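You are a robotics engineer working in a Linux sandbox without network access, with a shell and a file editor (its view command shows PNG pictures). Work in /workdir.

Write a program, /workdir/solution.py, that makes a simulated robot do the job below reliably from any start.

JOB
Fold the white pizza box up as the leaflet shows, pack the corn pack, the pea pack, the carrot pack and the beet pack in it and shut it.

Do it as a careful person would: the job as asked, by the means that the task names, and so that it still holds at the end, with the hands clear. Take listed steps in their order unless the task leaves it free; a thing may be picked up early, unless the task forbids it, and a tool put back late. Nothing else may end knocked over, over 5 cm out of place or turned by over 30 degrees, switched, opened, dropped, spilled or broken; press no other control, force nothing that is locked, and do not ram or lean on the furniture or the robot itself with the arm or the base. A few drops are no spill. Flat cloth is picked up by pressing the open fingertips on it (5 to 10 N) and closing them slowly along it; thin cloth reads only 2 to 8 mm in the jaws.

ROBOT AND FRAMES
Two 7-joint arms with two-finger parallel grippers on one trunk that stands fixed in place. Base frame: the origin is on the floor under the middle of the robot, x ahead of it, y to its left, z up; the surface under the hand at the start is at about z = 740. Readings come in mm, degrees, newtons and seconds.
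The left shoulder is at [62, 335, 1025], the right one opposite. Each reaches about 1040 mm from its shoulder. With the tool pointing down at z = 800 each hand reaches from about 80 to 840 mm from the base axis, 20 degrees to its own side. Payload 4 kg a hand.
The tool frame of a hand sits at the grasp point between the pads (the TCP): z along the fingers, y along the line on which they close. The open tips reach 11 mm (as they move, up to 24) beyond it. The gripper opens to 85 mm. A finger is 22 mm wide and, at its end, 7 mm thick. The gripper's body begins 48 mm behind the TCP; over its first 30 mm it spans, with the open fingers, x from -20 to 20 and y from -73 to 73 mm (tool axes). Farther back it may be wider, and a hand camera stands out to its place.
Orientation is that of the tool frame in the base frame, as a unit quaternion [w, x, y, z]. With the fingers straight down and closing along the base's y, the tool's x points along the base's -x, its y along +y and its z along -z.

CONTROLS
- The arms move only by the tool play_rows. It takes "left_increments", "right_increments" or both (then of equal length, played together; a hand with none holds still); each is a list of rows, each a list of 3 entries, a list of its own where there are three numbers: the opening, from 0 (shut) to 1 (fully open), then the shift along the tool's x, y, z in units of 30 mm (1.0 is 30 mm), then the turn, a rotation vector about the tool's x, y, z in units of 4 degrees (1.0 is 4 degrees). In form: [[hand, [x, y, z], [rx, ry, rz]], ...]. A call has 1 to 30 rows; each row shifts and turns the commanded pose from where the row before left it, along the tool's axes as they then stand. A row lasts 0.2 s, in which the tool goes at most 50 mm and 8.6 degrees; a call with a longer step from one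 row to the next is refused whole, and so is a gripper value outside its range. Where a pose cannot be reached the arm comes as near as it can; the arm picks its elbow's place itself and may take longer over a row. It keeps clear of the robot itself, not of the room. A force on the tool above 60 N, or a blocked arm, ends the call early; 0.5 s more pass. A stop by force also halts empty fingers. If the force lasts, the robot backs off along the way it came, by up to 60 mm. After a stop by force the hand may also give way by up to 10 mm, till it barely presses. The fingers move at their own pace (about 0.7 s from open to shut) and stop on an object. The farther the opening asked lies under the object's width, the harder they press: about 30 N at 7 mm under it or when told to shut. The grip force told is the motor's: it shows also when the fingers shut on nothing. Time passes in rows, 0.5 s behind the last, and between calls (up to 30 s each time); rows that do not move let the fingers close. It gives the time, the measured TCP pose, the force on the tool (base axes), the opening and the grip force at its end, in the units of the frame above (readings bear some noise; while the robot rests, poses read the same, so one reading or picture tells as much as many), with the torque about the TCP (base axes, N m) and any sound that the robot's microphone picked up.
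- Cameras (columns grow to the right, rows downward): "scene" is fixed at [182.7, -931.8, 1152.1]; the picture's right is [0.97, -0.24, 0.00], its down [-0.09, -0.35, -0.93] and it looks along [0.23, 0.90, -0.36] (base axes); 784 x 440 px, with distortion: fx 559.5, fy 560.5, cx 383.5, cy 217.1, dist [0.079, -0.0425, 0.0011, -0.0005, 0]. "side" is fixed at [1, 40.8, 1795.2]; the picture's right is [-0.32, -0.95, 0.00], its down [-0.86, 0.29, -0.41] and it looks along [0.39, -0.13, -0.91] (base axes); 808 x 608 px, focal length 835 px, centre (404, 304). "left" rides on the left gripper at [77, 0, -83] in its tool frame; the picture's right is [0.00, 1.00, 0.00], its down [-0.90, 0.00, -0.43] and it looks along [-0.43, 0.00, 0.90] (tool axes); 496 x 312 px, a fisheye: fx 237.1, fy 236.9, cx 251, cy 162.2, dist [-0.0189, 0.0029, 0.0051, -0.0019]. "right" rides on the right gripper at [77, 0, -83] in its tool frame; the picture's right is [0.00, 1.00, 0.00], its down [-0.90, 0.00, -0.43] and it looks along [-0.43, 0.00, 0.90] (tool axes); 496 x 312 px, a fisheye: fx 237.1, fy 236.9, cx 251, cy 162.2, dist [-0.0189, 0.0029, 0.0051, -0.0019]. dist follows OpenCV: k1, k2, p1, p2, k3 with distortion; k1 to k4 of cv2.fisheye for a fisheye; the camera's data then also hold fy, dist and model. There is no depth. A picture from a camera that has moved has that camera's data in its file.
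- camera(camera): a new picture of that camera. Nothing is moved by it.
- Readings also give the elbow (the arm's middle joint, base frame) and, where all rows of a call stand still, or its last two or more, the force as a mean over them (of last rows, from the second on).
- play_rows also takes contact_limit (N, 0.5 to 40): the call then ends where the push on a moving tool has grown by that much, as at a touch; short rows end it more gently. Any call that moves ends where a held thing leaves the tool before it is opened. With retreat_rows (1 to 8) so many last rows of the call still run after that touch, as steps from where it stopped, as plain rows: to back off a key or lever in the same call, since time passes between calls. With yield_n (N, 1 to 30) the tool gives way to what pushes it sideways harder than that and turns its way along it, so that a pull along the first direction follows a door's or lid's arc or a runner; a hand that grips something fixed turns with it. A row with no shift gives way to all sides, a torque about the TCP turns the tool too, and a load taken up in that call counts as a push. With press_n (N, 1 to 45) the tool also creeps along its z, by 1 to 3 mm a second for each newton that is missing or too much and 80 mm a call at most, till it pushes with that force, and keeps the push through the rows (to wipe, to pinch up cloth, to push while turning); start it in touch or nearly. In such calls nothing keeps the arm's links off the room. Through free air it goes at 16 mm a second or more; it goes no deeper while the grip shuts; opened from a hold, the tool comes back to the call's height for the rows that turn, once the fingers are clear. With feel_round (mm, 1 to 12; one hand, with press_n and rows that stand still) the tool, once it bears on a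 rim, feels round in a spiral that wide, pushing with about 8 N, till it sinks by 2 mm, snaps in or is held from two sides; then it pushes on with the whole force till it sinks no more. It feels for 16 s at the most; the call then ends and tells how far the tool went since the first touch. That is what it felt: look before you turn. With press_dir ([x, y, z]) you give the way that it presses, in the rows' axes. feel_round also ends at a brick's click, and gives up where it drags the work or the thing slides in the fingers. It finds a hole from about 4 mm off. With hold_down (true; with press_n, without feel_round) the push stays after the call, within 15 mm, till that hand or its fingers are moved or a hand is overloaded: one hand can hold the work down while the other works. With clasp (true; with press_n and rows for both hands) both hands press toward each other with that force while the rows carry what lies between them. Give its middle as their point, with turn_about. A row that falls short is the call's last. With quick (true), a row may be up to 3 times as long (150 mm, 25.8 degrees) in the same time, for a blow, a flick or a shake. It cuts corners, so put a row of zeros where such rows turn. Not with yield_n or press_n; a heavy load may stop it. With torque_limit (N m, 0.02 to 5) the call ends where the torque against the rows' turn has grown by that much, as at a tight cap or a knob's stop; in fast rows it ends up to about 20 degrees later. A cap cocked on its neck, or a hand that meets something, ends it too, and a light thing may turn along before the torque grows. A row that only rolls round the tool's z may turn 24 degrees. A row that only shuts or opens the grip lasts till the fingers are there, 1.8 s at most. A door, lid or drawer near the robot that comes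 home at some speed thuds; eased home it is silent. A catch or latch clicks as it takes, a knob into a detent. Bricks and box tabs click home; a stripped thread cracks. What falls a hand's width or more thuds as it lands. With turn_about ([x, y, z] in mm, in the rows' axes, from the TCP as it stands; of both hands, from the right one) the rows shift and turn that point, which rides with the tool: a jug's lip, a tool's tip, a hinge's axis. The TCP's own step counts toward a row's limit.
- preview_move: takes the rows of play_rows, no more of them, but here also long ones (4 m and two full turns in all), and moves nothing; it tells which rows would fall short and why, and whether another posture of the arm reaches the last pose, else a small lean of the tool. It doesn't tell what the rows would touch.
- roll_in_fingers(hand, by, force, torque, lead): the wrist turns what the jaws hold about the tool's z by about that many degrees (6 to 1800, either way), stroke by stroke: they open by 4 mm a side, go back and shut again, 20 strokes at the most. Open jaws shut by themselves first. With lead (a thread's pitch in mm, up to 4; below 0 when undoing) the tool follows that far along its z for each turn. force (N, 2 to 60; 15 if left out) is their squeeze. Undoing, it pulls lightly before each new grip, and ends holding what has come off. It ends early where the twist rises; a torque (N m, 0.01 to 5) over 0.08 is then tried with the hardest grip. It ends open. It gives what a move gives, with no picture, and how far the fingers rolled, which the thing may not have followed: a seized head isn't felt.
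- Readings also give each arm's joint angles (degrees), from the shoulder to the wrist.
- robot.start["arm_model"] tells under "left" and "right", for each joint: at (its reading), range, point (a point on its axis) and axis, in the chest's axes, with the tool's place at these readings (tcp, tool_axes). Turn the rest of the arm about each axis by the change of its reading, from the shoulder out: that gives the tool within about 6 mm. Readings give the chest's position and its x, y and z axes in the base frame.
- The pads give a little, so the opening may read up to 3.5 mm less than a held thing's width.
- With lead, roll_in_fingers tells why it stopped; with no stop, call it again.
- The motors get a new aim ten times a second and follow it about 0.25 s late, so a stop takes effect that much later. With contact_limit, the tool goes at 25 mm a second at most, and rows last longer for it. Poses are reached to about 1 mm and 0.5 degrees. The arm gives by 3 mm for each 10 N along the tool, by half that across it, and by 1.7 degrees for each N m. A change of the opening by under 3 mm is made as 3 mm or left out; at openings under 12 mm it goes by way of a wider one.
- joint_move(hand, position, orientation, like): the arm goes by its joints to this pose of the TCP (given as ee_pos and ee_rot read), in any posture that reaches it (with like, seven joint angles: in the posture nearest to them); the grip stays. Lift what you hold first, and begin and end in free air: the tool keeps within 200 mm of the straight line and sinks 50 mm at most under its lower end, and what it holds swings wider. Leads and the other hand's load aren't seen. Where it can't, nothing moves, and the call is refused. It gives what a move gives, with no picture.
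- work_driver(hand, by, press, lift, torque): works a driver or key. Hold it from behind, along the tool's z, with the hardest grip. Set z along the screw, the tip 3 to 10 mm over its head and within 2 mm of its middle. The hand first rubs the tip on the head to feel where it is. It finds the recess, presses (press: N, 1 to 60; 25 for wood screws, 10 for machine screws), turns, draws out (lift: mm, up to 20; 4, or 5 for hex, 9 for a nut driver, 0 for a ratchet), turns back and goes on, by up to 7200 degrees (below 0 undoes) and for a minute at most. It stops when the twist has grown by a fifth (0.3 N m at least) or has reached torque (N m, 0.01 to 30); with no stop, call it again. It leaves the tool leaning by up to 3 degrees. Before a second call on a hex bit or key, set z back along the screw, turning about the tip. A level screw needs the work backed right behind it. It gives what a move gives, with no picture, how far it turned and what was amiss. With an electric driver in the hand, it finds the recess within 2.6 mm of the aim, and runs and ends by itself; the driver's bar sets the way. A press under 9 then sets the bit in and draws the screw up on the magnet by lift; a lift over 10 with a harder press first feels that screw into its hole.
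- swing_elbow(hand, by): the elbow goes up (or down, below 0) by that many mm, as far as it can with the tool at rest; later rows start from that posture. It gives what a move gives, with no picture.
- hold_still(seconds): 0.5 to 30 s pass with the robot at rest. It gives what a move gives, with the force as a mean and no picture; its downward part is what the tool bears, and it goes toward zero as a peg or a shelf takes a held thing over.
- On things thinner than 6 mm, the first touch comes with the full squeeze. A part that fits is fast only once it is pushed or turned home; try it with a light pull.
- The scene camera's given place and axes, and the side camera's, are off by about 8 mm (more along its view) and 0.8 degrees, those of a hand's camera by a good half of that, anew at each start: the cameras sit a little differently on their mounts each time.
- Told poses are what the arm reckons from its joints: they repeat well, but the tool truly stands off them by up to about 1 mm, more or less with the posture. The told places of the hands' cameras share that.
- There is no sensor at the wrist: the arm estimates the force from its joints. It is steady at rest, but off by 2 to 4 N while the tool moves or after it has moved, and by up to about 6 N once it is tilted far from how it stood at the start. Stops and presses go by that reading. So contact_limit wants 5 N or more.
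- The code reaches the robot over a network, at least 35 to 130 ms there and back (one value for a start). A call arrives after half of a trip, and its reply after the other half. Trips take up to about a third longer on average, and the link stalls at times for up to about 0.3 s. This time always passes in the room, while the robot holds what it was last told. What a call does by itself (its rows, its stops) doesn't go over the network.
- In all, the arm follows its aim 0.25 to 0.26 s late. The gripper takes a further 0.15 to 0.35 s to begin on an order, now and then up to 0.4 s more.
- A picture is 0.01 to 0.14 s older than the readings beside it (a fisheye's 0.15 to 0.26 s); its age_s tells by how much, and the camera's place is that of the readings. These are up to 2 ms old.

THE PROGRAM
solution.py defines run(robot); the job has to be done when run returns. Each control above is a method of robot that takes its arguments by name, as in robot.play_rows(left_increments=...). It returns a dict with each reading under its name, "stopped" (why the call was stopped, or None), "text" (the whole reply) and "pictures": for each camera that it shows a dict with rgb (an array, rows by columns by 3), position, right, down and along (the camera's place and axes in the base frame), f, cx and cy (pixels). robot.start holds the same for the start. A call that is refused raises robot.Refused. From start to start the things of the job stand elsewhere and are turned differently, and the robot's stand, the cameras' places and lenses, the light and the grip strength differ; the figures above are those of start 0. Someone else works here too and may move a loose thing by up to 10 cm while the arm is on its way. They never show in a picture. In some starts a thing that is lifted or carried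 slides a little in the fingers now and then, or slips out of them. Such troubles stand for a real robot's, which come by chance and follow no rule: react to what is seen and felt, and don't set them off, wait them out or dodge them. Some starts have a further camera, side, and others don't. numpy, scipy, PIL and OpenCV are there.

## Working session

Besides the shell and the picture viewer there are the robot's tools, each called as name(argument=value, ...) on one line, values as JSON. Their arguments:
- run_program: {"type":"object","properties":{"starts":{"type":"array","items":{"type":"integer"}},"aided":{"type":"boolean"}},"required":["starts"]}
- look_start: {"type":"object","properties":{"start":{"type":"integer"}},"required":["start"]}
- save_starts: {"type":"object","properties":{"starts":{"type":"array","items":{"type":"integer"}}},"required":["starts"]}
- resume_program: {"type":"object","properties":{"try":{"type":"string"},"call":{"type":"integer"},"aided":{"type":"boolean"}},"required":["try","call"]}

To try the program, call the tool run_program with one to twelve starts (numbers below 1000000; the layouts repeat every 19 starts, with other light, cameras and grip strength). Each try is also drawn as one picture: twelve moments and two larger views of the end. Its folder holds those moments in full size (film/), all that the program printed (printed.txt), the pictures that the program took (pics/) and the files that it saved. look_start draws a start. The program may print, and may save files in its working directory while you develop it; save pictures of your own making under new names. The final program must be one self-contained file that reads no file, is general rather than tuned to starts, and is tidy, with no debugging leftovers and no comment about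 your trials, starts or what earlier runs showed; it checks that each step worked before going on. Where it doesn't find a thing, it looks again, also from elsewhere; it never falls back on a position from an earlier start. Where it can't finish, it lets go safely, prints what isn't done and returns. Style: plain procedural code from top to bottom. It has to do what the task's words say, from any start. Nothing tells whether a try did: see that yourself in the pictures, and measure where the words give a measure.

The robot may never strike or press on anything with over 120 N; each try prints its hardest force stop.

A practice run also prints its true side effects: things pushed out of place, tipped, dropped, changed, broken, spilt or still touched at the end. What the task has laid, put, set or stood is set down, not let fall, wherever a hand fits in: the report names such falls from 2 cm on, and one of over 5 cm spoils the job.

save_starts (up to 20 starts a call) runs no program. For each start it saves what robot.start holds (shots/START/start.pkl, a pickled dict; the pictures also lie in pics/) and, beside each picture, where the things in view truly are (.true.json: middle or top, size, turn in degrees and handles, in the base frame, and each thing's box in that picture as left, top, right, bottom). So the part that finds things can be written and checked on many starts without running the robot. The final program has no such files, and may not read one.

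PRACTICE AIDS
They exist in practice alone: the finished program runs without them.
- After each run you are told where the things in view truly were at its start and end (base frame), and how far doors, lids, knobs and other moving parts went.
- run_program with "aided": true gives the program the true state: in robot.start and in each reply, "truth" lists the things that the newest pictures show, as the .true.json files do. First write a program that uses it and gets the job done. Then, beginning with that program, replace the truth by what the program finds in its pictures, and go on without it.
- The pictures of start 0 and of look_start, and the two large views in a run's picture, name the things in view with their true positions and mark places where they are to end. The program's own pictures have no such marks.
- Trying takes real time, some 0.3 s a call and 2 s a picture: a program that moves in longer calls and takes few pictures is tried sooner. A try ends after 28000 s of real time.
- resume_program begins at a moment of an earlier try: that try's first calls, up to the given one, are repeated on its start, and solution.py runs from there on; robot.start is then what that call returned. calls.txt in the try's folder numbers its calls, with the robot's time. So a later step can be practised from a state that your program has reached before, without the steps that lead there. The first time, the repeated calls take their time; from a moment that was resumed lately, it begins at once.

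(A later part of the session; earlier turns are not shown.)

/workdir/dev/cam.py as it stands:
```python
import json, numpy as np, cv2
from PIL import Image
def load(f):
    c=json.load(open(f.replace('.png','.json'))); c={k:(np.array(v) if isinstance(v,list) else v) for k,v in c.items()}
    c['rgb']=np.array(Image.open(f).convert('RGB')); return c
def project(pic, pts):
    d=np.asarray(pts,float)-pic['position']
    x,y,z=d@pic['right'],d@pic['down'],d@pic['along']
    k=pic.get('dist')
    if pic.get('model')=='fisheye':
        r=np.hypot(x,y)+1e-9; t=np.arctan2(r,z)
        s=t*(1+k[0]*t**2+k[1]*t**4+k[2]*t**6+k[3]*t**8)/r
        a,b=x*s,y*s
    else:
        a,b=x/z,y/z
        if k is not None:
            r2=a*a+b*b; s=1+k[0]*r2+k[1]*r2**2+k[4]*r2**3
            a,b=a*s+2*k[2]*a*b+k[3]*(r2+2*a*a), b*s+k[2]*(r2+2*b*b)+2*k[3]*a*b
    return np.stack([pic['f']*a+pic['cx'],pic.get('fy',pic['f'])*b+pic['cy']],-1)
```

```bash
cd /workdir && ls && ls dev
```

```text
a.png
b.png
dev
lg
m_scene.png
m_side.png
mont.py
ortho.py
pics
runs
sc
shots
solution.py
start0
tr.py
arm.py
cam.py
e1.py
e2.py
e3.py
e4.py
e5.py
e6.py
e7.py
e8.py
lay.py
lib0.py
lib1.py
p0_head.py
p2_vision.py
steps.py
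steps_ok033.py
tv1.py
```

```bash
cd /workdir && cat dev/lib1.py
```

```text
import re
import numpy as np
import cv2
from scipy.spatial.transform import Rotation as Rot
np.set_printoptions(suppress=True, precision=1, linewidth=200)
S = {}
HANDS = ('left', 'right')
U, V, Z = np.eye(3)
import builtins
def print(*a):
    with open('log.txt', 'a') as f:
        builtins.print(*a, file=f)

def init(robot):
    S['robot'] = robot
    S['T'] = {}
    note(robot.start)
    S['cmd'] = {h: (*pose(h), min(85., max(0., robot.start[h + '_gripper_width']))) for h in HANDS}

def note(r):
    if 'left_ee_pos' in r:
        S['r'] = r
    for t in r.get('truth', []) or []:
        S['T'][t['name'].replace('white pizza box', 'box')] = t
    return r

def pose(h):
    w, x, y, z = S['r'][h + '_ee_rot']
    return np.array(S['r'][h + '_ee_pos'], float), Rot.from_quat([x, y, z, w]).as_matrix()

def force(h):
    return np.array(S['r'][h + '_ft_force'])

def unit(v):
    return np.array(v, float) / np.linalg.norm(v)

def frame(z, x):
    z = unit(z); x = np.array(x, float); x = unit(x - z * (x @ z))
    return np.column_stack([x, np.cross(z, x), z])

def rot(axis, deg):
    return Rot.from_rotvec(unit(axis) * np.radians(deg)).as_matrix()

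def cs(r, a):
    return r * np.cos(np.radians(a)), r * np.sin(np.radians(a))

def reach(w):
    return float(np.interp(w, [0, 10, 20, 30, 40, 50, 60, 70, 85], [24, 24.1, 24, 23.4, 22.5, 21, 18.9, 16.2, 11]))

def plan(h, way, step=45., turn=8.):
    p, R, w = S['cmd'][h]
    out = []
    for q, Q, x in way:
        x = w if x is None else x
        rv = Rot.from_matrix(R.T @ Q).as_rotvec()
        n = int(max(1, np.ceil(np.linalg.norm(q - p) / step), np.ceil(np.degrees(np.linalg.norm(rv)) / turn)))
        out += [(p + (q - p) * i / n, R @ Rot.from_rotvec(rv * i / n).as_matrix(), x) for i in range(1, n + 1)]
        p, R, w = q, Q, x
    return out

def play(plans, rest=0, **kw):
    n = max(map(len, plans.values())) + rest
    plans = {h: v + v[-1:] * (n - len(v)) for h, v in plans.items()}
    i = 0
    while i < n:
        rows = {}
        for h, v in plans.items():
            rows[h + '_increments'] = []
            for q, Q, w in v[i:i + 30]:
                p, R, _ = S['cmd'][h]
                d, rv = R.T @ (q - p), np.degrees(Rot.from_matrix(R.T @ Q).as_rotvec())
                k = 1 / max(1, np.linalg.norm(d) / 49, np.linalg.norm(rv) / 8.5)
                rows[h + '_increments'].append([float(w / 85), (k * d / 30).tolist(), (k * rv / 4).tolist()])
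                S['cmd'][h] = (p + k * (q - p), R @ Rot.from_rotvec(np.radians(k * rv)).as_matrix(), w)
        r = note(S['robot'].play_rows(**rows, **kw))
        m = re.search(r'(?im)^.*(sound|click|thud|crack).*$', r['text'])
        if m: print('  SOUND', m.group(0)[:150])
        if r['stopped']:
            print('  stopped:', r['stopped'][:110])
            was = dict(S['cmd'])
            for h in HANDS: S['cmd'][h] = (*pose(h), was[h][2])
            if 'left the tool' not in r['stopped']: break
            plans = {h: plans.get(h, [was[h]] * n) for h in HANDS}
            i += int(re.search(r'row (\d+)', r['stopped']).group(1)) - 1
        else:
            i += 30
    return r

def go(h, *way, step=45., turn=8., **kw):
    return play({h: plan(h, way, step, turn)}, **kw)

def grip(h, mm, **kw):
    return go(h, (*S['cmd'][h][:2], mm), **kw)

def look(cam):
    return note(S['robot'].camera(camera=cam))['pictures'][cam]

SHORT = {'box left side':'LS','box right side':'RS','box left front ear':'LF','box right front ear':'RF','box left back ear':'LB','box right back ear':'RB','box front wall':'FW','box wall top':'WT','box inner wall':'IW','box back wall':'BW','box lid':'LID','box left lid wing':'LW','box right lid wing':'RW','box lid flap':'FL'}
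def tru():
    T = {t['name'].replace('white pizza box', 'box'): t for t in S['r'].get('truth') or []}
    b = T.get('box'); now = {s: round(T[n]['now']) for n, s in SHORT.items() if n in T}
    if b: now['box'] = '%d,%d,%d/%d/%d' % (*b['centre'], b['yaw'], b['tilt'])
    old = S.setdefault('old', {})
    t = ' '.join('%s=%s' % (k, v) for k, v in now.items() if old.get(k, 0) != v)
    old.update(now)
    return t

def st(h, tag, q=False):
    B = S['box'][1]; f = lambda v: ','.join('%.1f' % x for x in v)
    print(tag, h[0], 'F', f(B.T @ force(h)), 'e', f(B.T @ (pose(h)[0] - S['cmd'][h][0])), 'w', S['r'][h + '_gripper_width'],
          np.array(S['r'][h + '_joint angles']).round().astype(int) if q else '', tru())

def box():
    b = S['T']['box']; c = np.array(b['centre']); c[2] = 740
    S['box'] = (c, rot(Z, b['yaw']))

def W(p, R, o=(0, 0, 24), w=None):
    c, B = S['box']
    R = B @ R
    return (c + B @ np.array(p, float) - R @ np.array(o, float), R, w)

def where(h, o):
    c, B = S['box']; p, R = pose(h)
    return B.T @ (p + R @ np.array(o, float) - c)

def tool(cam, lean_to=(1, 0, 0), lean=0):
    return rot(np.cross(Z, lean_to), lean) @ frame(-Z, cam)

CUT = {'right': -160., 'left': -245.}
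def azim(h, R):
    z = R[:, 2]; ax = np.cross(z, -Z)
    x = R[:, 0] if np.linalg.norm(ax) < 1e-6 else rot(ax, np.degrees(np.arccos(-z[2]))) @ R[:, 0]
    return (np.degrees(np.arctan2(x[1], x[0])) - CUT[h]) % 360 + CUT[h]

def route(h, tgt, top):
    p, R, _ = S['cmd'][h]; q, Q, w = tgt
    a0, a1 = azim(h, R), azim(h, Q)
    p1 = np.r_[p[:2], max(p[2], 740 + top)]; q1 = np.r_[q[:2], max(q[2], 740 + top)]
    way = [(p1, R, None)]
    n = int(abs(a1 - a0) // 80)
    for i in range(n):
        f = (i + 1) / (n + 1); a = np.radians(a0 + f * (a1 - a0))
        way.append((p1 + f * (q1 - p1), frame(-Z, [np.cos(a), np.sin(a), 0]), w))
    return plan(h, way + [(q1, Q, w), tgt])

def travel(top=120, **tgt):
    play({h: route(h, t, top) for h, t in tgt.items()}, rest=1)
    for h, t in tgt.items():
        if np.linalg.norm(pose(h)[0] - t[0]) > 5: st(h, 'SHORT', True); raise SystemError('short')
        sync(h)

def home():
    for h, y, like in (('right', -300, [5, 5, 0, 100, 0, 65, -5]), ('left', 150, [30, 10, 0, 95, 0, 70, -30])):
        p, R = pose(h)
        go(h, (np.r_[min(p[0], 450), p[1], 1080], R, None))
        note(S['robot'].joint_move(hand=h, position=[400, y, 1080], orientation=[0, 1, 0, 0], like=like))
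        S['cmd'][h] = (*pose(h), 85)

def hold(h, u, v, lean=25, push=40, top=120):
    d = -V if h == 'left' else V
    R = tool(V, d, lean); o = (11 if h == 'right' else -11, 0, 24)
    travel(top, **{h: W([u, v, 8], R, o, 0)})
    go(h, W([u, v, -4], R, o), step=6)
    press(h, -Z, push); st(h, 'hold', True)

def press(h, d, want):
    for _ in range(3):
        p, R, _ = S['cmd'][h]
        f = -force(h) @ d
        if abs(f - want) < .1 * want: break
        give = np.clip((p - pose(h)[0]) @ d / f, .3, .6) if f > 4 else .3
        go(h, (p + d * (want - f) * give, R, None), step=5)

def swing(h, tgt, like):
    x, y, z, w = Rot.from_matrix(tgt[1]).as_quat()
    r = note(S['robot'].joint_move(hand=h, position=tgt[0].tolist(), orientation=[w, x, y, z], like=like))
    S['cmd'][h] = (tgt[0], tgt[1], S['cmd'][h][2]); st(h, 'swing %s' % r['stopped'], True)

def bias(h, d):
    p, R, _ = S['cmd'][h]
    go(h, (p + S['box'][1] @ d, R, None))

def sync(h):
    S['cmd'][h] = (*pose(h), S['cmd'][h][2])
```

```bash
cd /workdir && cat dev/steps.py
```

```text
def wait(s):
    note(S['robot'].hold_still(seconds=s))

def pry(h, org, out, L, cam, push, more):
    """Returns at(r, z, tilt, w) after raising the flat flap's edge by 45 degrees."""
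    def at(r, z, tilt, w=85):
        R = tool(cam, out, tilt)
        return W(org + r * out + z * Z, R, (0, np.sign(R[:, 1] @ out) * w / 2, reach(w)), w)
    tip = lambda: where(h, (0, np.sign(tool(cam)[:, 1] @ out) * 42.5, reach(85))) - org
    for k in range(4):
        travel(120 if k == 0 else 70, **{h: at(L + 7, 10, 3)})
        go(h, at(L + 7, 4, 3), rest=2); sync(h); f0 = force(h)
        F = lambda: (force(h) - f0) @ S['box'][1] @ out
        r0 = L - .6 * push
        go(h, at(L + 7, -2, 3), at(r0, -2, 3), step=4)
        if F() < push - 1.5:
            r0 -= (push - F()) * .6
            go(h, at(r0, -2, 3), step=4)
        st(h, 'pre')
        arc = lambda *A: [at(*cs(r0 - more * min(1, a / 18), a), 3 + max(0, a - 18) / 3) for a in A]
        go(h, *arc(6, 12, 18), step=2); st(h, 'a18')
        go(h, *arc(24, 30, 36), step=2); st(h, 'a36')
        go(h, *arc(42, 48, 54), step=4); st(h, 'lifted')
        if F() > 3: return at
        box()
    raise SystemError('pry')

def crease(h, org, out, L, cam, peak, t=10):
    at = pry(h, org, out, L, cam, 12, 3)
    box(); r = L - 9
    go(h, at(*cs(r, 58), 15), at(*cs(r + 2, 66), 15), at(*cs(r + 2, 72), 15), step=8)
    grip(h, 24); st(h, 'closed')
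    go(h, *[at(*cs(r, a), 20, 24) for a in np.linspace(120, peak, 5)], step=8, rest=2); st(h, 'over', True)
    wait(t)
    go(h, *[at(*cs(r, a), 10, 24) for a in (130, 110, 90, 70)], at(18, 75, 10, 24), step=15); st(h, 'rel')

def ear(h, s, e, peak):
    R = tool(V)
    def at(a, z=None):
        c, n = cs(1, a)
        d = np.array([-s * n, e * c, 0])
        z = z or np.interp(a, [30, 90], [11, 22]); r = np.interp(a, [30, 90], [50, 44])
        return W(np.array([s * 84, e * 83, z]) + r * d + (1.4 + 7 * abs(c) + 11 * abs(n)) * np.array([s * c, e * n, 0]), R, w=0)
    travel(105, **{h: at(-30)})
    go(h, *[at(a) for a in np.linspace(-15, 45, 5)], step=12)
    go(h, *[at(a) for a in np.linspace(60, peak, 7)], step=12, rest=10)
    go(h, *[at(a) for a in np.linspace(peak, 75, 4)], at(75, 80), step=20); st(h, 'rel')

def square(h, s):
    R = tool(V)
    travel(105, **{h: W([s * 115, -30, 30], R, w=0)})
    go(h, W([s * 91, -30, 30], R), step=8, rest=3)
    go(h, W([s * 110, -30, 30], R), step=8); st(h, 'rel')

def front(h):
    at0 = pry(h, -141 * V, -V, 49, -U, 8, 3)
    go(h, *[at0(*cs(48, a), 10) for a in (45, 30)], at0(58, 12, 15), at0(56, 2, 20), step=12); st(h, 'rel')
    at = lambda x, z, t=20: at0(x - 54.3, z, t)
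    box()
    go(h, at(86, 2), at(81, 19), at(72, 36), at(50, 61), step=10); st(h, 'half')
    go(h, at(26, 74), at(0, 78), at(-14, 77), step=10, rest=10); st(h, 'up')
    go(h, at(0, 78), at(26, 74), at(50, 61), at(80, 60), at(85, 110, 5), step=20); st(h, 'rel')

def roll(h):
    def at(v, z, tilt, w=46):
        R = tool(-U, -V, tilt)
        return W([-50, v, z], R, (0, np.sign(R[:, 1] @ V) * w / 2, reach(w)), w)
    box()
    swing(h, at(-175, 130, 45), [15, 30, 0, 130, -85, 40, 60])
    go(h, at(-175, 66, 45), rest=3); go(h, at(-135, 66, 45), at(-100, 78, 45), at(-66, 79, 45), step=12); st(h, 'up')
    go(h, at(-56, 73, 45), at(-51.5, 62, 40), at(-51, 50, 35), step=5, turn=3)
    for k in ((-53.5, 39, 20, 37), (-60, 33, 8, 28), (-74, 28, 0, 18), (-78.3, 22, 0, 10)):
        go(h, at(*k), step=5, turn=3); st(h, 'roll%d' % k[1])

def seat():
    h = 'right'; R = tool(V, V, 22); o = (0, 0, 24)
    travel(100, right=W([62, -79, 70], R, o, 0)); st(h, 'above', True)
    go(h, W([62, -79, 54], R, o), step=6); st(h, 'touch')
    for f in (15, 25, 35):
        press(h, -Z, f); st(h, 'press'); print(where(h, o))
    grip('left', 0, rest=2); st('left', 'pinch')
    go(h, W([62, -79, 80], R, o)); st(h, 'off')
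    grip('left', 40, rest=2); st('left', 'open')
    travel(right=W([0, 180, 130], tool(V), w=0))

def carry(c, yaw):
    h = 'left'; R = tool(-U)
    box()
    travel(100, left=W([0, -83.3, 28], R, w=40)); grip(h, 0); st(h, 'gripped')
    S['box'] = (np.array([*c, 740.]), rot(Z, yaw))
    go(h, W([0, -83.3, 28], R), step=15, turn=3); st(h, 'moved')
    grip(h, 40); box()

def lid():
    travel(left=W([0, -130, 130], tool(V), w=85))
    hold('right', -15, 280, push=45); bias('right', 3 * U); box()
    crease('left', 76.7 * U + 208 * V, U, 39.3, V, 160)
    travel(right=W([0, 380, 130], tool(V), w=85))
    hold('left', 25, 178, push=45); bias('left', -3 * U); box()
    crease('right', -76.7 * U + 255 * V, -U, 39.3, V, 160)
    h = 'right'; at = pry(h, -35 * U + 299.5 * V, V, 41.5, -U, 12, 3); box()
    go(h, *[at(*cs(33, a), 15) for a in (58, 70, 85, 100)], step=8, rest=2); wait(5); st(h, 'flap')
    go(h, *[at(*cs(33, a), 30) for a in (80, 60, 40)], at(45, 70, 20), step=12); st(h, 'rel')
    travel(left=W([0, -83, 130], tool(V), w=0))


def lidpt(b, t, s):
    return np.array([0, 86.6, 1.4]) + np.r_[0, cs(50.4, b)] + np.r_[0, cs(s, b + t)] + np.r_[0, cs(1.4, b + t - 90)]

def wall(v, z):
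    R = tool(-U, -V, 40)
    return W([0, v, z], R, (0, -np.sign(R[:, 1] @ V) * 7, 24), 0)

def wallhold(push=25):
    h = 'left'
    go(h, wall(-84.5, 66), rest=2); go(h, wall(-84.5, 48), step=6)
    press(h, -Z, push); st(h, 'hold', True); print(S['r']['left_elbow'], where(h, (0, 0, 24)))

def pusher(b, t, s):
    return W(lidpt(b, t, s), tool(V, V, np.interp(b + t, [60, 130], [50, 10])), (-11, 0, 24), 0)

def back():
    h = 'right'
    swing('left', wall(-130, 130), [15, 30, 0, 130, -85, 40, 60])
    wallhold(); box()
    def at(b, t, f, r=20, w=0):
        return W(lidpt(b, t, 162.5) + np.r_[0, cs(1.4, b + t + 90)] + np.r_[0, cs(r, b + t + f)], tool(-U, V, 90 - b - t - f), w=w)
    travel(80, right=at(0, 0, 65, 60, 32)); go(h, at(0, 0, 65, 20, 32), step=15); grip(h, 0); st(h, 'pinch')
    go(h, at(0, 8, 62), at(0, 16, 60), at(0, 24, 58), at(5, 30, 56), at(12, 33, 54), step=20); st(h, 'lift1')
    go(h, *[at(b, 35, 52) for b in (20, 27, 34, 42)], step=20, rest=10); look('scene'); st(h, 'lifted', True)
    go(h, *[at(b, t, 56) for b, t in ((36, 30), (30, 25), (25, 20), (20, 16))], step=20); grip(h, 32); st(h, 'let go')
    go(h, at(20, 16, 56, 70, 32))
    go(h, W([0, 340, 190], tool(-U), w=0))
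    travel(150, right=pusher(10, 8, 200)); look('scene'); st(h, 'under', True)
    go(h, *[pusher(b, t, s) for b, t, s in ((10, 8, 140), (18, 15, 140), (25, 25, 140), (35, 32, 140), (45, 38, 142))], step=20); st(h, 'b45')
    go(h, *[pusher(b, t, s) for b, t, s in ((55, 42, 145), (65, 44, 148), (74, 45, 150))], step=20, rest=10); look('scene'); st(h, 'b74')
    go(h, *[pusher(b, t, 148) for b, t in ((60, 38), (48, 28), (36, 18), (28, 12))], step=30); look('scene'); st(h, 'rel')
    go(h, *[pusher(b, t, s) for b, t, s in ((20, 15, 70), (35, 22, 40), (50, 28, 32))], step=15); st(h, 'b50')
    go(h, *[pusher(b, 36, s) for b, s in ((60, 28), (75, 25), (90, 25))], step=12); st(h, 'b90')
    go(h, pusher(93, 36, 25), rest=10); look('scene'); st(h, 'up', True); st('left', 'holder')
    go(h, *[pusher(b, t, s) for b, t, s in ((75, 30, 25), (55, 25, 35), (40, 15, 60))], pusher(30, 10, 150), step=20); st(h, 'rel')
    travel(right=W([0, 300, 150], tool(-U), w=85))
    look('scene'); st(h, 'rel')
    go('left', wall(-90, 70), wall(-130, 130))

def pack():
    h = 'left'
    swing(h, W([0, -130, 130], tool(-U)), [45, 30, 0, 100, 0, 45, -50])
    for name, u, v in (('corn', 33, 32), ('pea', -33, 32), ('carrot', 33, -30), ('beet', -33, -30)):
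        look('scene'); box(); t = S['T'][name + ' pack']
        a = np.radians((t['yaw'] + 180) % 180 - 90); R = frame(-Z, [np.cos(a), np.sin(a), 0])
        at = lambda z, w: (np.r_[t['centre'][:2], 744 + z + reach(47)], R, w)
        travel(100, left=at(30, 62)); go(h, at(9, 62), step=12); grip(h, 43); st(h, 'grip %s' % S['r']['left_grasp_force'], True)
        o = (0, 0, reach(47))
        x = v - 5 * (v < 0)
        travel(90, left=W([u, x, 70], tool(-U), o))
        go(h, W([u, x, 17], tool(-U), o), step=15); go(h, W([u, v, 15], tool(-U), o), W([u, v, 11], tool(-U), o), step=4); st(h, 'down')
        grip(h, 53); go(h, W([u, v, 70], tool(-U), o), step=15); st(h, 'up')
    go(h, W([30, 0, 130], tool(-U), w=85)); look('left')
    go(h, W([0, -130, 130], tool(-U), w=0))
    swing('left', wall(-130, 130), [15, 30, 0, 130, -85, 40, 60])

def lead(v, z, lean):
    R = tool(-U, -V, lean)
    return W([0, v, z], R, (0, np.sign(R[:, 1] @ V) * 7, 24), 0)

def fork(v, z, lean, side):
    R = tool(-U, V, lean)
    return W([0, v, z], R, (0, side * np.sign(R[:, 1] @ V) * 42.5, 11), 85)

def shut():
    h = 'right'; look('scene'); box()
    ys = np.sign(tool(-U)[:, 1] @ V)
    def both(tag):
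        st('left', tag); st(h, tag); print('  lead', where('left', (0, ys * 7, 24)), 'front', where(h, (0, -ys * 42.5, 11)), 'rear', where(h, (0, ys * 42.5, 11)))
    go('left', lead(-110, 44, 48)); go('left', lead(-89, 44, 48), step=10)
    travel(130, right=fork(190, 66, 38, -1))
    go(h, fork(120, 66, 38, -1), fork(80, 66, 36, -1), step=12); both('bw')
    go(h, fork(57, 76, 34, -1), fork(34, 81, 32, -1), fork(88, 38, 31, 1), step=10); both('t68'); look('scene')
    go('left', lead(-120, 44, 48), lead(-125, 105, 25), lead(-98, 103, 25), step=20)
    go('left', lead(-88, 93, 25), lead(-78, 88, 25), lead(-66, 88, 25), step=5); both('pushed'); look('scene')
    play({'left': plan('left', [lead(-66, 88 - 2.8 * i, 25) for i in range(1, 11)]), h: plan(h, [fork(88, 38, 31 - 1.1 * i, 1) for i in range(1, 11)])}); both('in'); look('scene')
    go('left', lead(-100, 64, 25), lead(-100, 100, 20), lead(-55, 100, 20), step=15); both('off')
    go('left', lead(-55, 52, 20), step=6); both('home'); wait(5); look('scene')
    go(h, fork(110, 45, 20, 1), fork(140, 130, 10, 1), step=15); both('free')
    go('left', lead(-55, 70, 20), lead(-130, 130, 30), step=15); both('free')
    for _ in range(3): wait(20); st(h, 'end')
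    look('scene'); st(h, 'end')
```

```bash
cd /workdir && cat dev/e5.py dev/e8.py; cat dev/p0_head.py
```

```text
def run(robot):
    init(robot); box(); home()
    hold('right', -12, 40, push=45); bias('right', 3 * U); box()
    crease('left', 81.5 * U - 30 * V, U, 50.2, V, 146)
    travel(right=W([0, 180, 130], tool(V), w=75))
    hold('left', 12, -35, push=45); bias('left', -3 * U); box()
    crease('right', -81.5 * U + 35 * V, -U, 50.2, V, 146)
    for s in (-1, 1):
        box(); ear('right', s, 1, 158)
    travel(left=W([0, -180, 130], tool(V), w=0))
    hold('right', 0, 35, push=30)
    for s in (-1, 1):
        box(); ear('left', s, -1, 158); square('left', s)
    front('left')
    roll('left')
    seat()
    go('left', W([-50, -83, 120], tool(-U)))
    swing('left', W([0, -83, 130], tool(-U)), [45, 30, 0, 100, 0, 45, -50])
    look('left'); look('scene'); look('side')

def run(robot):
    init(robot); box()
    mid = W([0, 75, 0], np.eye(3), (0, 0, 0))[0]; mid[0] = 420
    def view(h, az, z, lean=0):
        x = np.r_[cs(1, az), 0]
        return (mid + [0, 160 if h == 'left' else -160, z] - 15 * x, tool(x, -x, lean), 85)
    p, R = pose('left'); go('left', (np.r_[450, min(p[1], 260), 1040], R, None))
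    swing('right', view('right', 0, 280), [5, 15, 0, 100, 0, 65, -5])
    swing('left', view('left', 0, 280), [35, 20, 0, 95, 0, 65, -35])
    for k in ((0, 280), (-85, 150), (0, 120, 25), (80, 150)):
        play({h: plan(h, [view(h, *k)]) for h in HANDS}, rest=2)
        for h in HANDS: look(h); st(h, 'view', True)
    look('scene')
    spot = lambda z: dict(left=W([0, -50, z], tool(-U), w=0), right=W([-40, 200, z], tool(-U), w=0))
    travel(100, **spot(10))
    play({h: plan(h, [t], 5) for h, t in spot(0).items()}, rest=1)
    for h in HANDS: st(h, 'press', True)
    c, B = S['box']; a = np.degrees(np.arctan2(B[1, 0], B[0, 0])) % 360
    goal = np.array([430 if c[0] > 400 else 390, c[1] - 20, 740]); way = []
    for f in np.linspace(0, 1, 15):
        S['box'] = (c + f * (goal - c), rot(Z, a + f * (180 - a))); way.append(spot(0))
    play({h: [w[h] for w in way] for h in HANDS}, rest=1)
    for h in HANDS: st(h, 'dragged %s' % goal, True)
    travel(100, **spot(120))
    for h in HANDS: look(h)
    st(h, 'end')
"""Folds the pizza box, packs the four vegetable packs in it and shuts it.

Lengths are in mm, angles in degrees, forces in N. Most places are given in the box frame: its
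origin is on the table under the middle of the box's base, v points toward the lid, z up, and u
across, toward the robot once the blank has been slid to its working place.
"""
import re
from types import SimpleNamespace

import cv2
import numpy as np
from scipy.optimize import least_squares
from scipy.spatial.transform import Rotation

U, V, Z = np.eye(3)
HANDS = ('left', 'right')
TABLE = 740.0
CARD = 2.8

state = SimpleNamespace()


class Trouble(Exception):
    """A step did not go as it should."""


# ---------------------------------------------------------------- geometry

def unit(vector):
    return np.asarray(vector, float) / np.linalg.norm(vector)


def turn(axis, angle):
    return Rotation.from_rotvec(unit(axis) * np.radians(angle)).as_matrix()


def polar(radius, angle):
    return radius * np.array([np.cos(np.radians(angle)), np.sin(np.radians(angle))])


def wrap(angle, period=360):
    return (angle + period / 2) % period - period / 2


def panel(parent, out, hinge, corners):
    """A piece of the blank that is creased to its parent at `hinge` mm along `out`."""
    corners = np.array(corners, float)
    if cv2.contourArea(corners.astype(np.float32), True) < 0:
        corners = corners[::-1]
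    rim, normals = [], []
    for a, b in zip(corners, np.roll(corners, -1, axis=0)):
        count = int(np.linalg.norm(b - a) // 5) + 1
        rim += [[*(a + (b - a) * (i + 0.5) / count), 0] for i in range(count)]
        normals += [unit([b[1] - a[1], a[0] - b[0], 0])] * count
    return SimpleNamespace(parent=parent, out=out, hinge=hinge, rim=np.array(rim), normals=np.array(normals),
                           length=(corners @ out[:2]).max() - hinge)


def cut_blank():
    def both_halves(*half):
        return [*half, *[(-u, v) for u, v in half[::-1]]]

    panels = {
        'base': panel(None, V, 0, both_halves((81.5, -86.7), (81.5, 86.6))),
        'front wall': panel('base', -V, 86.7, both_halves((81.5, -86.7), (81.5, -136.5))),
        'wall top': panel('front wall', -V, 136.5, both_halves((78, -136.5), (78, -143.4))),
        'inner wall': panel('wall top', -V, 143.4, both_halves(
            (78, -143.4), (78, -190), (60, -190), (60, -193), (28, -193), (28, -190))),
        'back wall': panel('base', V, 86.6, both_halves((81.5, 86.6), (81.5, 137))),
        'lid': panel('back wall', V, 137, both_halves((76.7, 137), (76.7, 299.5))),
        'flap': panel('lid', V, 299.5, both_halves((73, 299.5), (60, 341)))}
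    for name, s in (('near', 1), ('far', -1)):
        side = [(81.5, -83.1), (131.7, -83.1), (131.7, 83.1), (81.5, 83.1)]
        ear = [(84, 83.1), (130, 83.1), (130, 125), (121, 143), (84, 143)]
        wing = [(76.7, 142.5), (86.7, 145), (93.7, 150), (101.7, 159), (109, 173), (116, 189), (116, 277), (76.7, 293)]
        panels[name + ' side'] = panel('base', s * U, 81.5, np.multiply(side, [s, 1]))
        panels[name + ' back ear'] = panel(name + ' side', V, 83.1, np.multiply(ear, [s, 1]))
        panels[name + ' front ear'] = panel(name + ' side', -V, 83.1, np.multiply(ear, [s, -1]))
        panels[name + ' wing'] = panel('lid', s * U, 76.7, np.multiply(wing, [s, 1]))
    return panels


PANELS = cut_blank()


def panel_frames(box):
    """For each panel the rotation and shift that take it from the flat blank to the base frame.

    `box` holds x, y and yaw of the box frame and, under each panel's name, the angle of its crease.
    """
    frames = {'base': (turn(Z, box['yaw']), np.array([box['x'], box['y'], TABLE + CARD / 2]))}
    for name, piece in PANELS.items():
        if piece.parent:
            rotation, shift = frames[piece.parent]
            folded = rotation @ turn([piece.out[1], -piece.out[0], 0], box[name])
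            frames[name] = (folded, shift + (rotation - folded) @ piece.out * piece.hinge)
    return frames
```

```bash
cd /workdir && cat dev/p2_vision.py dev/tv1.py
```

```text
# ---------------------------------------------------------------- pictures

GRID = 4.0
GRID_X, GRID_Y = np.meshgrid(np.arange(60, 900, GRID), np.arange(-760, 560, GRID))


def project(picture, points):
    """Pixels of base-frame points; points behind the camera land far outside the picture."""
    x, y, z = np.moveaxis((points - picture['position']) @ picture['axes'], -1, 0)
    k = picture.get('dist')
    if picture.get('model') == 'fisheye':
        radius = np.hypot(x, y) + 1e-9
        t = np.arctan2(radius, z)
        t2 = np.minimum(t, 1.3) ** 2
        scale = t * (1 + t2 * (k[0] + t2 * (k[1] + t2 * (k[2] + t2 * k[3])))) / radius
        a, b = x * scale, y * scale
    else:
        a, b = x / np.maximum(z, 1), y / np.maximum(z, 1)
        if k is not None:
            r2 = np.minimum(a * a + b * b, 1)
            scale = 1 + r2 * (k[0] + r2 * (k[1] + r2 * k[4]))
            a, b = (a * scale + 2 * k[2] * a * b + k[3] * (r2 + 2 * a * a),
                    b * scale + 2 * k[3] * a * b + k[2] * (r2 + 2 * b * b))
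    return np.stack([picture['f'] * a + picture['cx'], picture.get('fy', picture['f']) * b + picture['cy']], -1)


def sample(image, pixels):
    """The image's values at the pixels; zero outside it."""
    maps = pixels.reshape(-1, *pixels.shape[-2:]).astype(np.float32)
    values = cv2.remap(image.astype(np.float32), maps[..., 0], maps[..., 1], cv2.INTER_LINEAR)
    return values.reshape(pixels.shape[:-1] + image.shape[2:])


def tint(rgb):
    """High for wood and for the card's brown cut edges, low for the card's white faces."""
    return np.log((rgb[..., 0] + 8) / (rgb[..., 2] + 8))


def prepare(raw):
    rgb = cv2.GaussianBlur(np.asarray(raw['rgb'], np.float32), (0, 0), 0.6)
    wood = (tint(rgb) > 0.55) & (rgb[..., 0] > 55)
    card = (abs(tint(rgb) - 0.2) < 0.25) & (rgb[..., 0] > 1.1 * np.median(rgb[..., 1][wood] if wood.any() else 100))
    return dict(raw, rgb=rgb, wood=wood, card=card, position=np.array(raw['position'], float),
                axes=np.column_stack([raw['right'], raw['down'], raw['along']]))


def remount(picture, error):
    """The picture with its camera shifted by error[:3] and turned by error[3:], in the camera's axes."""
    return dict(picture, position=picture['position'] + picture['axes'] @ error[:3],
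                axes=picture['axes'] @ Rotation.from_rotvec(np.radians(error[3:])).as_matrix())


def table_map(picture, image):
    """The image laid out on the grid that covers the table."""
    return sample(image, project(picture, np.dstack([GRID_X, GRID_Y, np.full_like(GRID_X, TABLE)])))


def fill(shape, outlines):
    mask = np.zeros(shape[:2], np.uint8)
    for outline in outlines:
        cv2.fillPoly(mask, [np.round(np.clip(outline, -2000, 2000) * 8).astype(np.int32)], 1, shift=3)
    return mask


def grow(mask, cells):
    disc = cv2.getStructuringElement(cv2.MORPH_ELLIPSE, (2 * abs(cells) + 1,) * 2)
    return (cv2.dilate if cells > 0 else cv2.erode)(mask.astype(np.uint8), disc)


# ---------------------------------------------------------------- finding the box

def outlines(box):
    return [PANELS[name].rim @ rotation.T + shift for name, (rotation, shift) in panel_frames(box).items()]


def silhouette(picture, box):
    return fill(picture['rgb'].shape, [project(picture, outline) for outline in outlines(box)])


def search_box(pictures, box, yaws):
    """The place, anywhere on the table, where the box's shape best covers card and is ringed by wood."""
    maps = [table_map(picture, picture['card'].astype(float) - picture['wood']) for picture in pictures]
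    best = (-np.inf, box)
    for yaw in yaws:
        score = 0
        for picture, seen in zip(pictures, maps):
            eye = picture['position']
            shadows = [eye + (points - eye) * (eye[2] - TABLE) / np.maximum(eye[2] - points[:, 2:], 20)
                       for points in outlines(dict(box, yaw=yaw))]
            shape = fill((201, 201), [(points[:, :2] - [box['x'], box['y']]) / GRID + 100 for points in shadows])
            score = score + cv2.filter2D(seen, -1, 3.0 * shape - 2.0 * grow(shape, 5), borderType=cv2.BORDER_CONSTANT)
        cell = np.unravel_index(np.argmax(score), score.shape)
        if score[cell] > best[0]:
            best = (score[cell], dict(box, x=GRID_X[cell], y=GRID_Y[cell], yaw=yaw))
    return best[1]


def rim_points(frames, eye):
    """Points round all panels, on the faces turned toward the eye."""
    return np.vstack([PANELS[name].rim @ rotation.T + shift + np.sign((eye - shift) @ rotation[:, 2]) * rotation[:, 2] * CARD / 2
                      for name, (rotation, shift) in frames.items()])


def rim_in_picture(picture, box):
    """Pixels of the rim points, and the directions in the picture that lead off their panels."""
    frames = panel_frames(box)
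    points = rim_points(frames, picture['position'])
    out = np.vstack([PANELS[name].normals @ rotation.T for name, (rotation, _) in frames.items()])
    along = np.vstack([np.cross(Z, PANELS[name].normals) @ rotation.T for name, (rotation, _) in frames.items()])
    pixels = project(picture, points)
    across = (project(picture, points + along) - pixels)[:, ::-1] * [1, -1]
    across *= np.sign(np.sum(across * (project(picture, points + out) - pixels), axis=1, keepdims=True))
    return pixels, across / (np.linalg.norm(across, axis=1, keepdims=True) + 1e-9)


def match_edges(picture, box, span):
    """For the rim points on the box's silhouette, the step from card to wood within `span` pixels."""
    pixels, across = rim_in_picture(picture, box)
    covered = silhouette(picture, box)
    chosen = np.flatnonzero(sample(covered, pixels + 2.5 * across) + sample(covered, pixels + 5 * across) < 0.2)
    steps = np.arange(-span - 3, span + 3.1, 0.5)
    lines = pixels[:, None] + steps[:, None] * across[:, None]
    rgb = sample(picture['rgb'], lines)[chosen]
    inner, outer = rgb[:, :-12], rgb[:, 12:]
    likely = ((tint(outer) > np.maximum(tint(inner) + 0.2, 0.45)) & (tint(inner) < 0.6)
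              & (inner[..., 2] > 1.25 * outer[..., 2]) & (outer[..., 0] > 0.42 * inner[..., 0]))
    fall = np.maximum(rgb[:, 5:-7, 2] - rgb[:, 7:-5, 2], 0)
    peak = np.argmax(fall * likely, axis=1)
    weights = fall ** 2 * (abs(np.arange(fall.shape[1]) - peak[:, None]) <= 3) + 1e-9
    offsets = weights @ steps[6:-6] / weights.sum(axis=1)
    found = (fall * likely).max(axis=1) > 5
    chosen = chosen[found]
    return chosen, pixels[chosen] + offsets[found, None] * across[chosen], across[chosen]


def fit_box(pictures, box, loose=(), cameras=(), spans=(12, 5, 3)):
    """Fits the box's place, the creases named in `loose` and the mounts of `cameras` to the outline seen.

    Returns the box, the mounts' errors and how far each matched rim point lies off its edge (pixels).
    """
    names = ['x', 'y', 'yaw', *loose]
    freedom = np.array([50, 50, 20] + [10] * len(loose) + [5, 5, 5, 0.7, 0.7, 0.7] * len(cameras))

    def changed(change):
        errors = dict(zip(cameras, change[len(names):].reshape(-1, 6)))
        views = [remount(p, errors[p['camera']]) if p['camera'] in errors else p for p in pictures]
        return dict(box, **{name: box[name] + by for name, by in zip(names, change)}), errors, views

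    def misses(change, matches):
        trial, _, views = changed(change)
        frames = panel_frames(trial)
        return np.concatenate([np.sum((project(view, rim_points(frames, view['position'])[chosen]) - edge) * across, axis=1)
                               for view, (chosen, edge, across) in zip(views, matches)] + [change / freedom])

    change = np.zeros(len(freedom))
    for span in spans:
        trial, _, views = changed(change)
        matches = [match_edges(view, trial, span) for view in views]
        fit = least_squares(misses, change, args=(matches,), loss='cauchy', f_scale=span / 4, max_nfev=12)
        change = fit.x
    return *changed(change)[:2], abs(fit.fun[:-len(freedom)])

import sys,glob,time,pickle; sys.path.insert(0,'/workdir/dev')
import cam, lay
exec(open('/workdir/dev/p0_head.py').read()+open('/workdir/dev/p2_vision.py').read())
np.set_printoptions(suppress=True,precision=2,linewidth=200)
def ld(f): return dict(prepare(cam.load(f)),camera=f.split('_')[-1][:-4])
res={}
for s in (2,3,1,12,14,17):
    fs=sorted(glob.glob(f'/workdir/runs/034_start{s}/pics/*.png'))[4:]
    P=[ld(f) for f in fs[:9]]
    b0=dict.fromkeys(PANELS,0.)|dict(x=400,y=0,yaw=0); t=time.time()
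    b=search_box([P[0],P[1],P[8]],b0,range(0,360,4)); t1=time.time()
    b2,e,m=fit_box(P,b,cameras=('left','right','scene'),spans=(20,10,5,3)); T=lay.truth(s)['white pizza box']
    print(s,[b[k] for k in('x','y','yaw')],np.array([b2[k] for k in('x','y','yaw')]),T['centre'][:2],T['yaw']%360,len(m),np.median(m).round(2),(m<1).mean().round(2),'%.1f %.1f'%(t1-t,time.time()-t1))
    print('   ',*e.values())
    res[s]=([remount(p,e[p['camera']]) for p in P],b2)
pickle.dump(res,open('/tmp/cal.pkl','wb'))
```

```bash
cd /workdir && cat dev/cam.py dev/lay.py dev/arm.py lg sc mont.py; ls runs | tail -30; ls runs/033_start0 runs/033_start0/pics | head -60
```

```text
import json, numpy as np, cv2
from PIL import Image
def load(f):
    c=json.load(open(f.replace('.png','.json'))); c={k:(np.array(v) if isinstance(v,list) else v) for k,v in c.items()}
    c['rgb']=np.array(Image.open(f).convert('RGB')); return c
def project(pic, pts):
    d=np.asarray(pts,float)-pic['position']
    x,y,z=d@pic['right'],d@pic['down'],d@pic['along']
    k=pic.get('dist')
    if pic.get('model')=='fisheye':
        r=np.hypot(x,y)+1e-9; t=np.arctan2(r,z)
        s=t*(1+k[0]*t**2+k[1]*t**4+k[2]*t**6+k[3]*t**8)/r
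        a,b=x*s,y*s
    else:
        a,b=x/z,y/z
        if k is not None:
            r2=a*a+b*b; s=1+k[0]*r2+k[1]*r2**2+k[4]*r2**3
            a,b=a*s+2*k[2]*a*b+k[3]*(r2+2*a*a), b*s+k[2]*(r2+2*b*b)+2*k[3]*a*b
    return np.stack([pic['f']*a+pic['cx'],pic.get('fy',pic['f'])*b+pic['cy']],-1)
import sys; sys.path.insert(0,'/workdir/dev')
from cam import *
import glob
def truth(s):
    T={}
    for f in glob.glob(f'/workdir/shots/{s}/pics/*.true.json'):
        for t in json.load(open(f))['things']: T[t['name']]=t
    return T
if __name__=='__main__':
    xs=np.arange(760,100,-3.); ys=np.arange(480,-660,-3.)
    Y,X=np.meshgrid(ys,xs); P=np.stack([X,Y,0*X+741],-1); out=[]
    for s in range(19):
        f=f'/workdir/shots/{s}/pics/000_scene.png'; p=load(f); m=project(p,P).astype(np.float32)
        o=cv2.remap(p['rgb'],m[...,0],m[...,1],cv2.INTER_LINEAR); cv2.putText(o,str(s),(3,16),0,.6,(255,255,0),2)
        for x in range(200,800,100):
            for y in range(-600,500,100): cv2.circle(o,(int((480-y)/3),int((760-x)/3)),2 if (x,y)==(400,0) else 1,(0,0,255),-1)
        out.append(o); T=truth(s); g=lambda n:(np.round(T[n]['centre']).astype(int).tolist(),int(T[n]['yaw'])%360) if n in T else None
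        print(s,g('white pizza box'),g('pack tray'),g('box folding leaflet'),T['white pizza box']['size'],T['corn pack']['size'],len(glob.glob(f'/workdir/shots/{s}/pics/*.png')))
    out.append(0*o)
    Image.fromarray(np.vstack([np.hstack(out[i:i+4]) for i in range(0,20,4)])).save('/workdir/a.png')
import pickle, numpy as np
from scipy.spatial.transform import Rotation as Rot
from scipy.optimize import least_squares
np.set_printoptions(suppress=True, precision=1, linewidth=200)
d=pickle.load(open('/workdir/shots/0/start.pkl','rb')); M=d['arm_model']; CH=np.array(d['chest position'])
def fk(h,q):
    m=M[h]; R=np.eye(3); t=np.zeros(3); pts=[]
    for a,p,q0,qi in zip(m['axis'],m['point'],m['at'],q):
        p=np.array(p); pts.append(R@p+t+CH)
        Q=Rot.from_rotvec(np.array(a)*np.radians(qi-q0)).as_matrix()
        t=t+R@(p-Q@p); R=R@Q
    return R@m['tcp']+t+CH, R@np.array(m['tool_axes']).T, np.array(pts)
def ik(h,p,R,q0,j3=None):
    def f(q):
        a,B,_=fk(h,q)
        return np.r_[a-p,200*Rot.from_matrix(B@R.T).as_rotvec(), (q[2]-j3) if j3 is not None else 0.001*(q-q0)]
    r=np.array(M[h]['range']); s=least_squares(f,np.clip(q0,r[:,0]+1,r[:,1]-1),bounds=r.T)
    return s.x,np.abs(s.fun[:6]).max()
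if __name__=='__main__':
    for s in range(19):
        d=pickle.load(open(f'/workdir/shots/{s}/start.pkl','rb'))
        print(s,*[(np.round(d[h+'_ee_pos']).astype(int).tolist(),np.round(d[h+'_joint angles']).astype(int).tolist()) for h in ('left','right')])
    def fr(a): a=np.radians(a); x=np.array([np.cos(a),np.sin(a),0]); z=np.array([0,0,-1.]); return np.column_stack([x,np.cross(z,x),z])
    for j3 in (-30,0,30):
        q,e=ik('left',[380,120,1000],fr(0),[30,30,0,90,0,60,0],j3); print('L',q,e,fk('left',q)[2][3])
        q,e=ik('right',[380,-300,1000],fr(0),[0,30,0,90,0,60,0],j3); print('R',q,e,fk('right',q)[2][3])
#!/bin/bash
cd /workdir/runs; cat $(ls -d * | tail -${1:-1} | head -1)/log.txt | cut -c1-260
#!/bin/bash
cd /workdir; d=$(ls -d runs/* | tail -1); python3 mont.py ${2:-3} ${3:-1.2} $(for f in $(ls $d/pics/*scene.png | tail -${1:-3}); do echo $f:200,60,560,400; done)
import sys
from PIL import Image
# usage: mont.py cols scale file[:l,t,r,b][@180] ...
cols=int(sys.argv[1]); sc=float(sys.argv[2]); ims=[]
for a in sys.argv[3:]:
    r=0
    if '@' in a: a,r=a.split('@')
    if ':' in a:
        a,c=a.split(':'); im=Image.open(a).convert('RGB').crop(tuple(map(int,c.split(','))))
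    else: im=Image.open(a).convert('RGB')
    if r: im=im.rotate(int(r),expand=True)
    ims.append(im.resize((int(im.width*sc),int(im.height*sc)),Image.LANCZOS))
w=max(i.width for i in ims); h=max(i.height for i in ims)
W=Image.new('RGB',(w*cols,h*((len(ims)+cols-1)//cols)))
for k,i in enumerate(ims): W.paste(i,(w*(k%cols),h*(k//cols)))
W.save('/workdir/a.png')
010_start14
011_start14
012_start14
013_start0
014_start0
015_start0
016_start0
017_start0
018_start0
019_start0
020_start0
021_start0
022_start0
023_start0
024_start0
025_start0
026_start0
027_start0
028_start0
029_start0
030_start0
031_start0
032_start0
033_start0
034_start1
034_start12
034_start14
034_start17
034_start2
034_start3
runs/033_start0:
calls.txt
film
film.png
log.txt
pics
printed.txt
solution.py

runs/033_start0/pics:
181_scene.json
181_scene.png
193_scene.json
193_scene.png
199_scene.json
199_scene.png
202_scene.json
202_scene.png
204_scene.json
204_scene.png
208_scene.json
208_scene.png
211_scene.json
211_scene.png
214_scene.json
214_scene.png
223_scene.json
223_scene.png
232_scene.json
232_scene.png
241_scene.json
241_scene.png
251_left.json
251_left.png
254_scene.json
254_scene.png
260_scene.json
260_scene.png
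263_scene.json
263_scene.png
265_scene.json
265_scene.png
269_scene.json
269_scene.png
276_scene.json
276_scene.png
```

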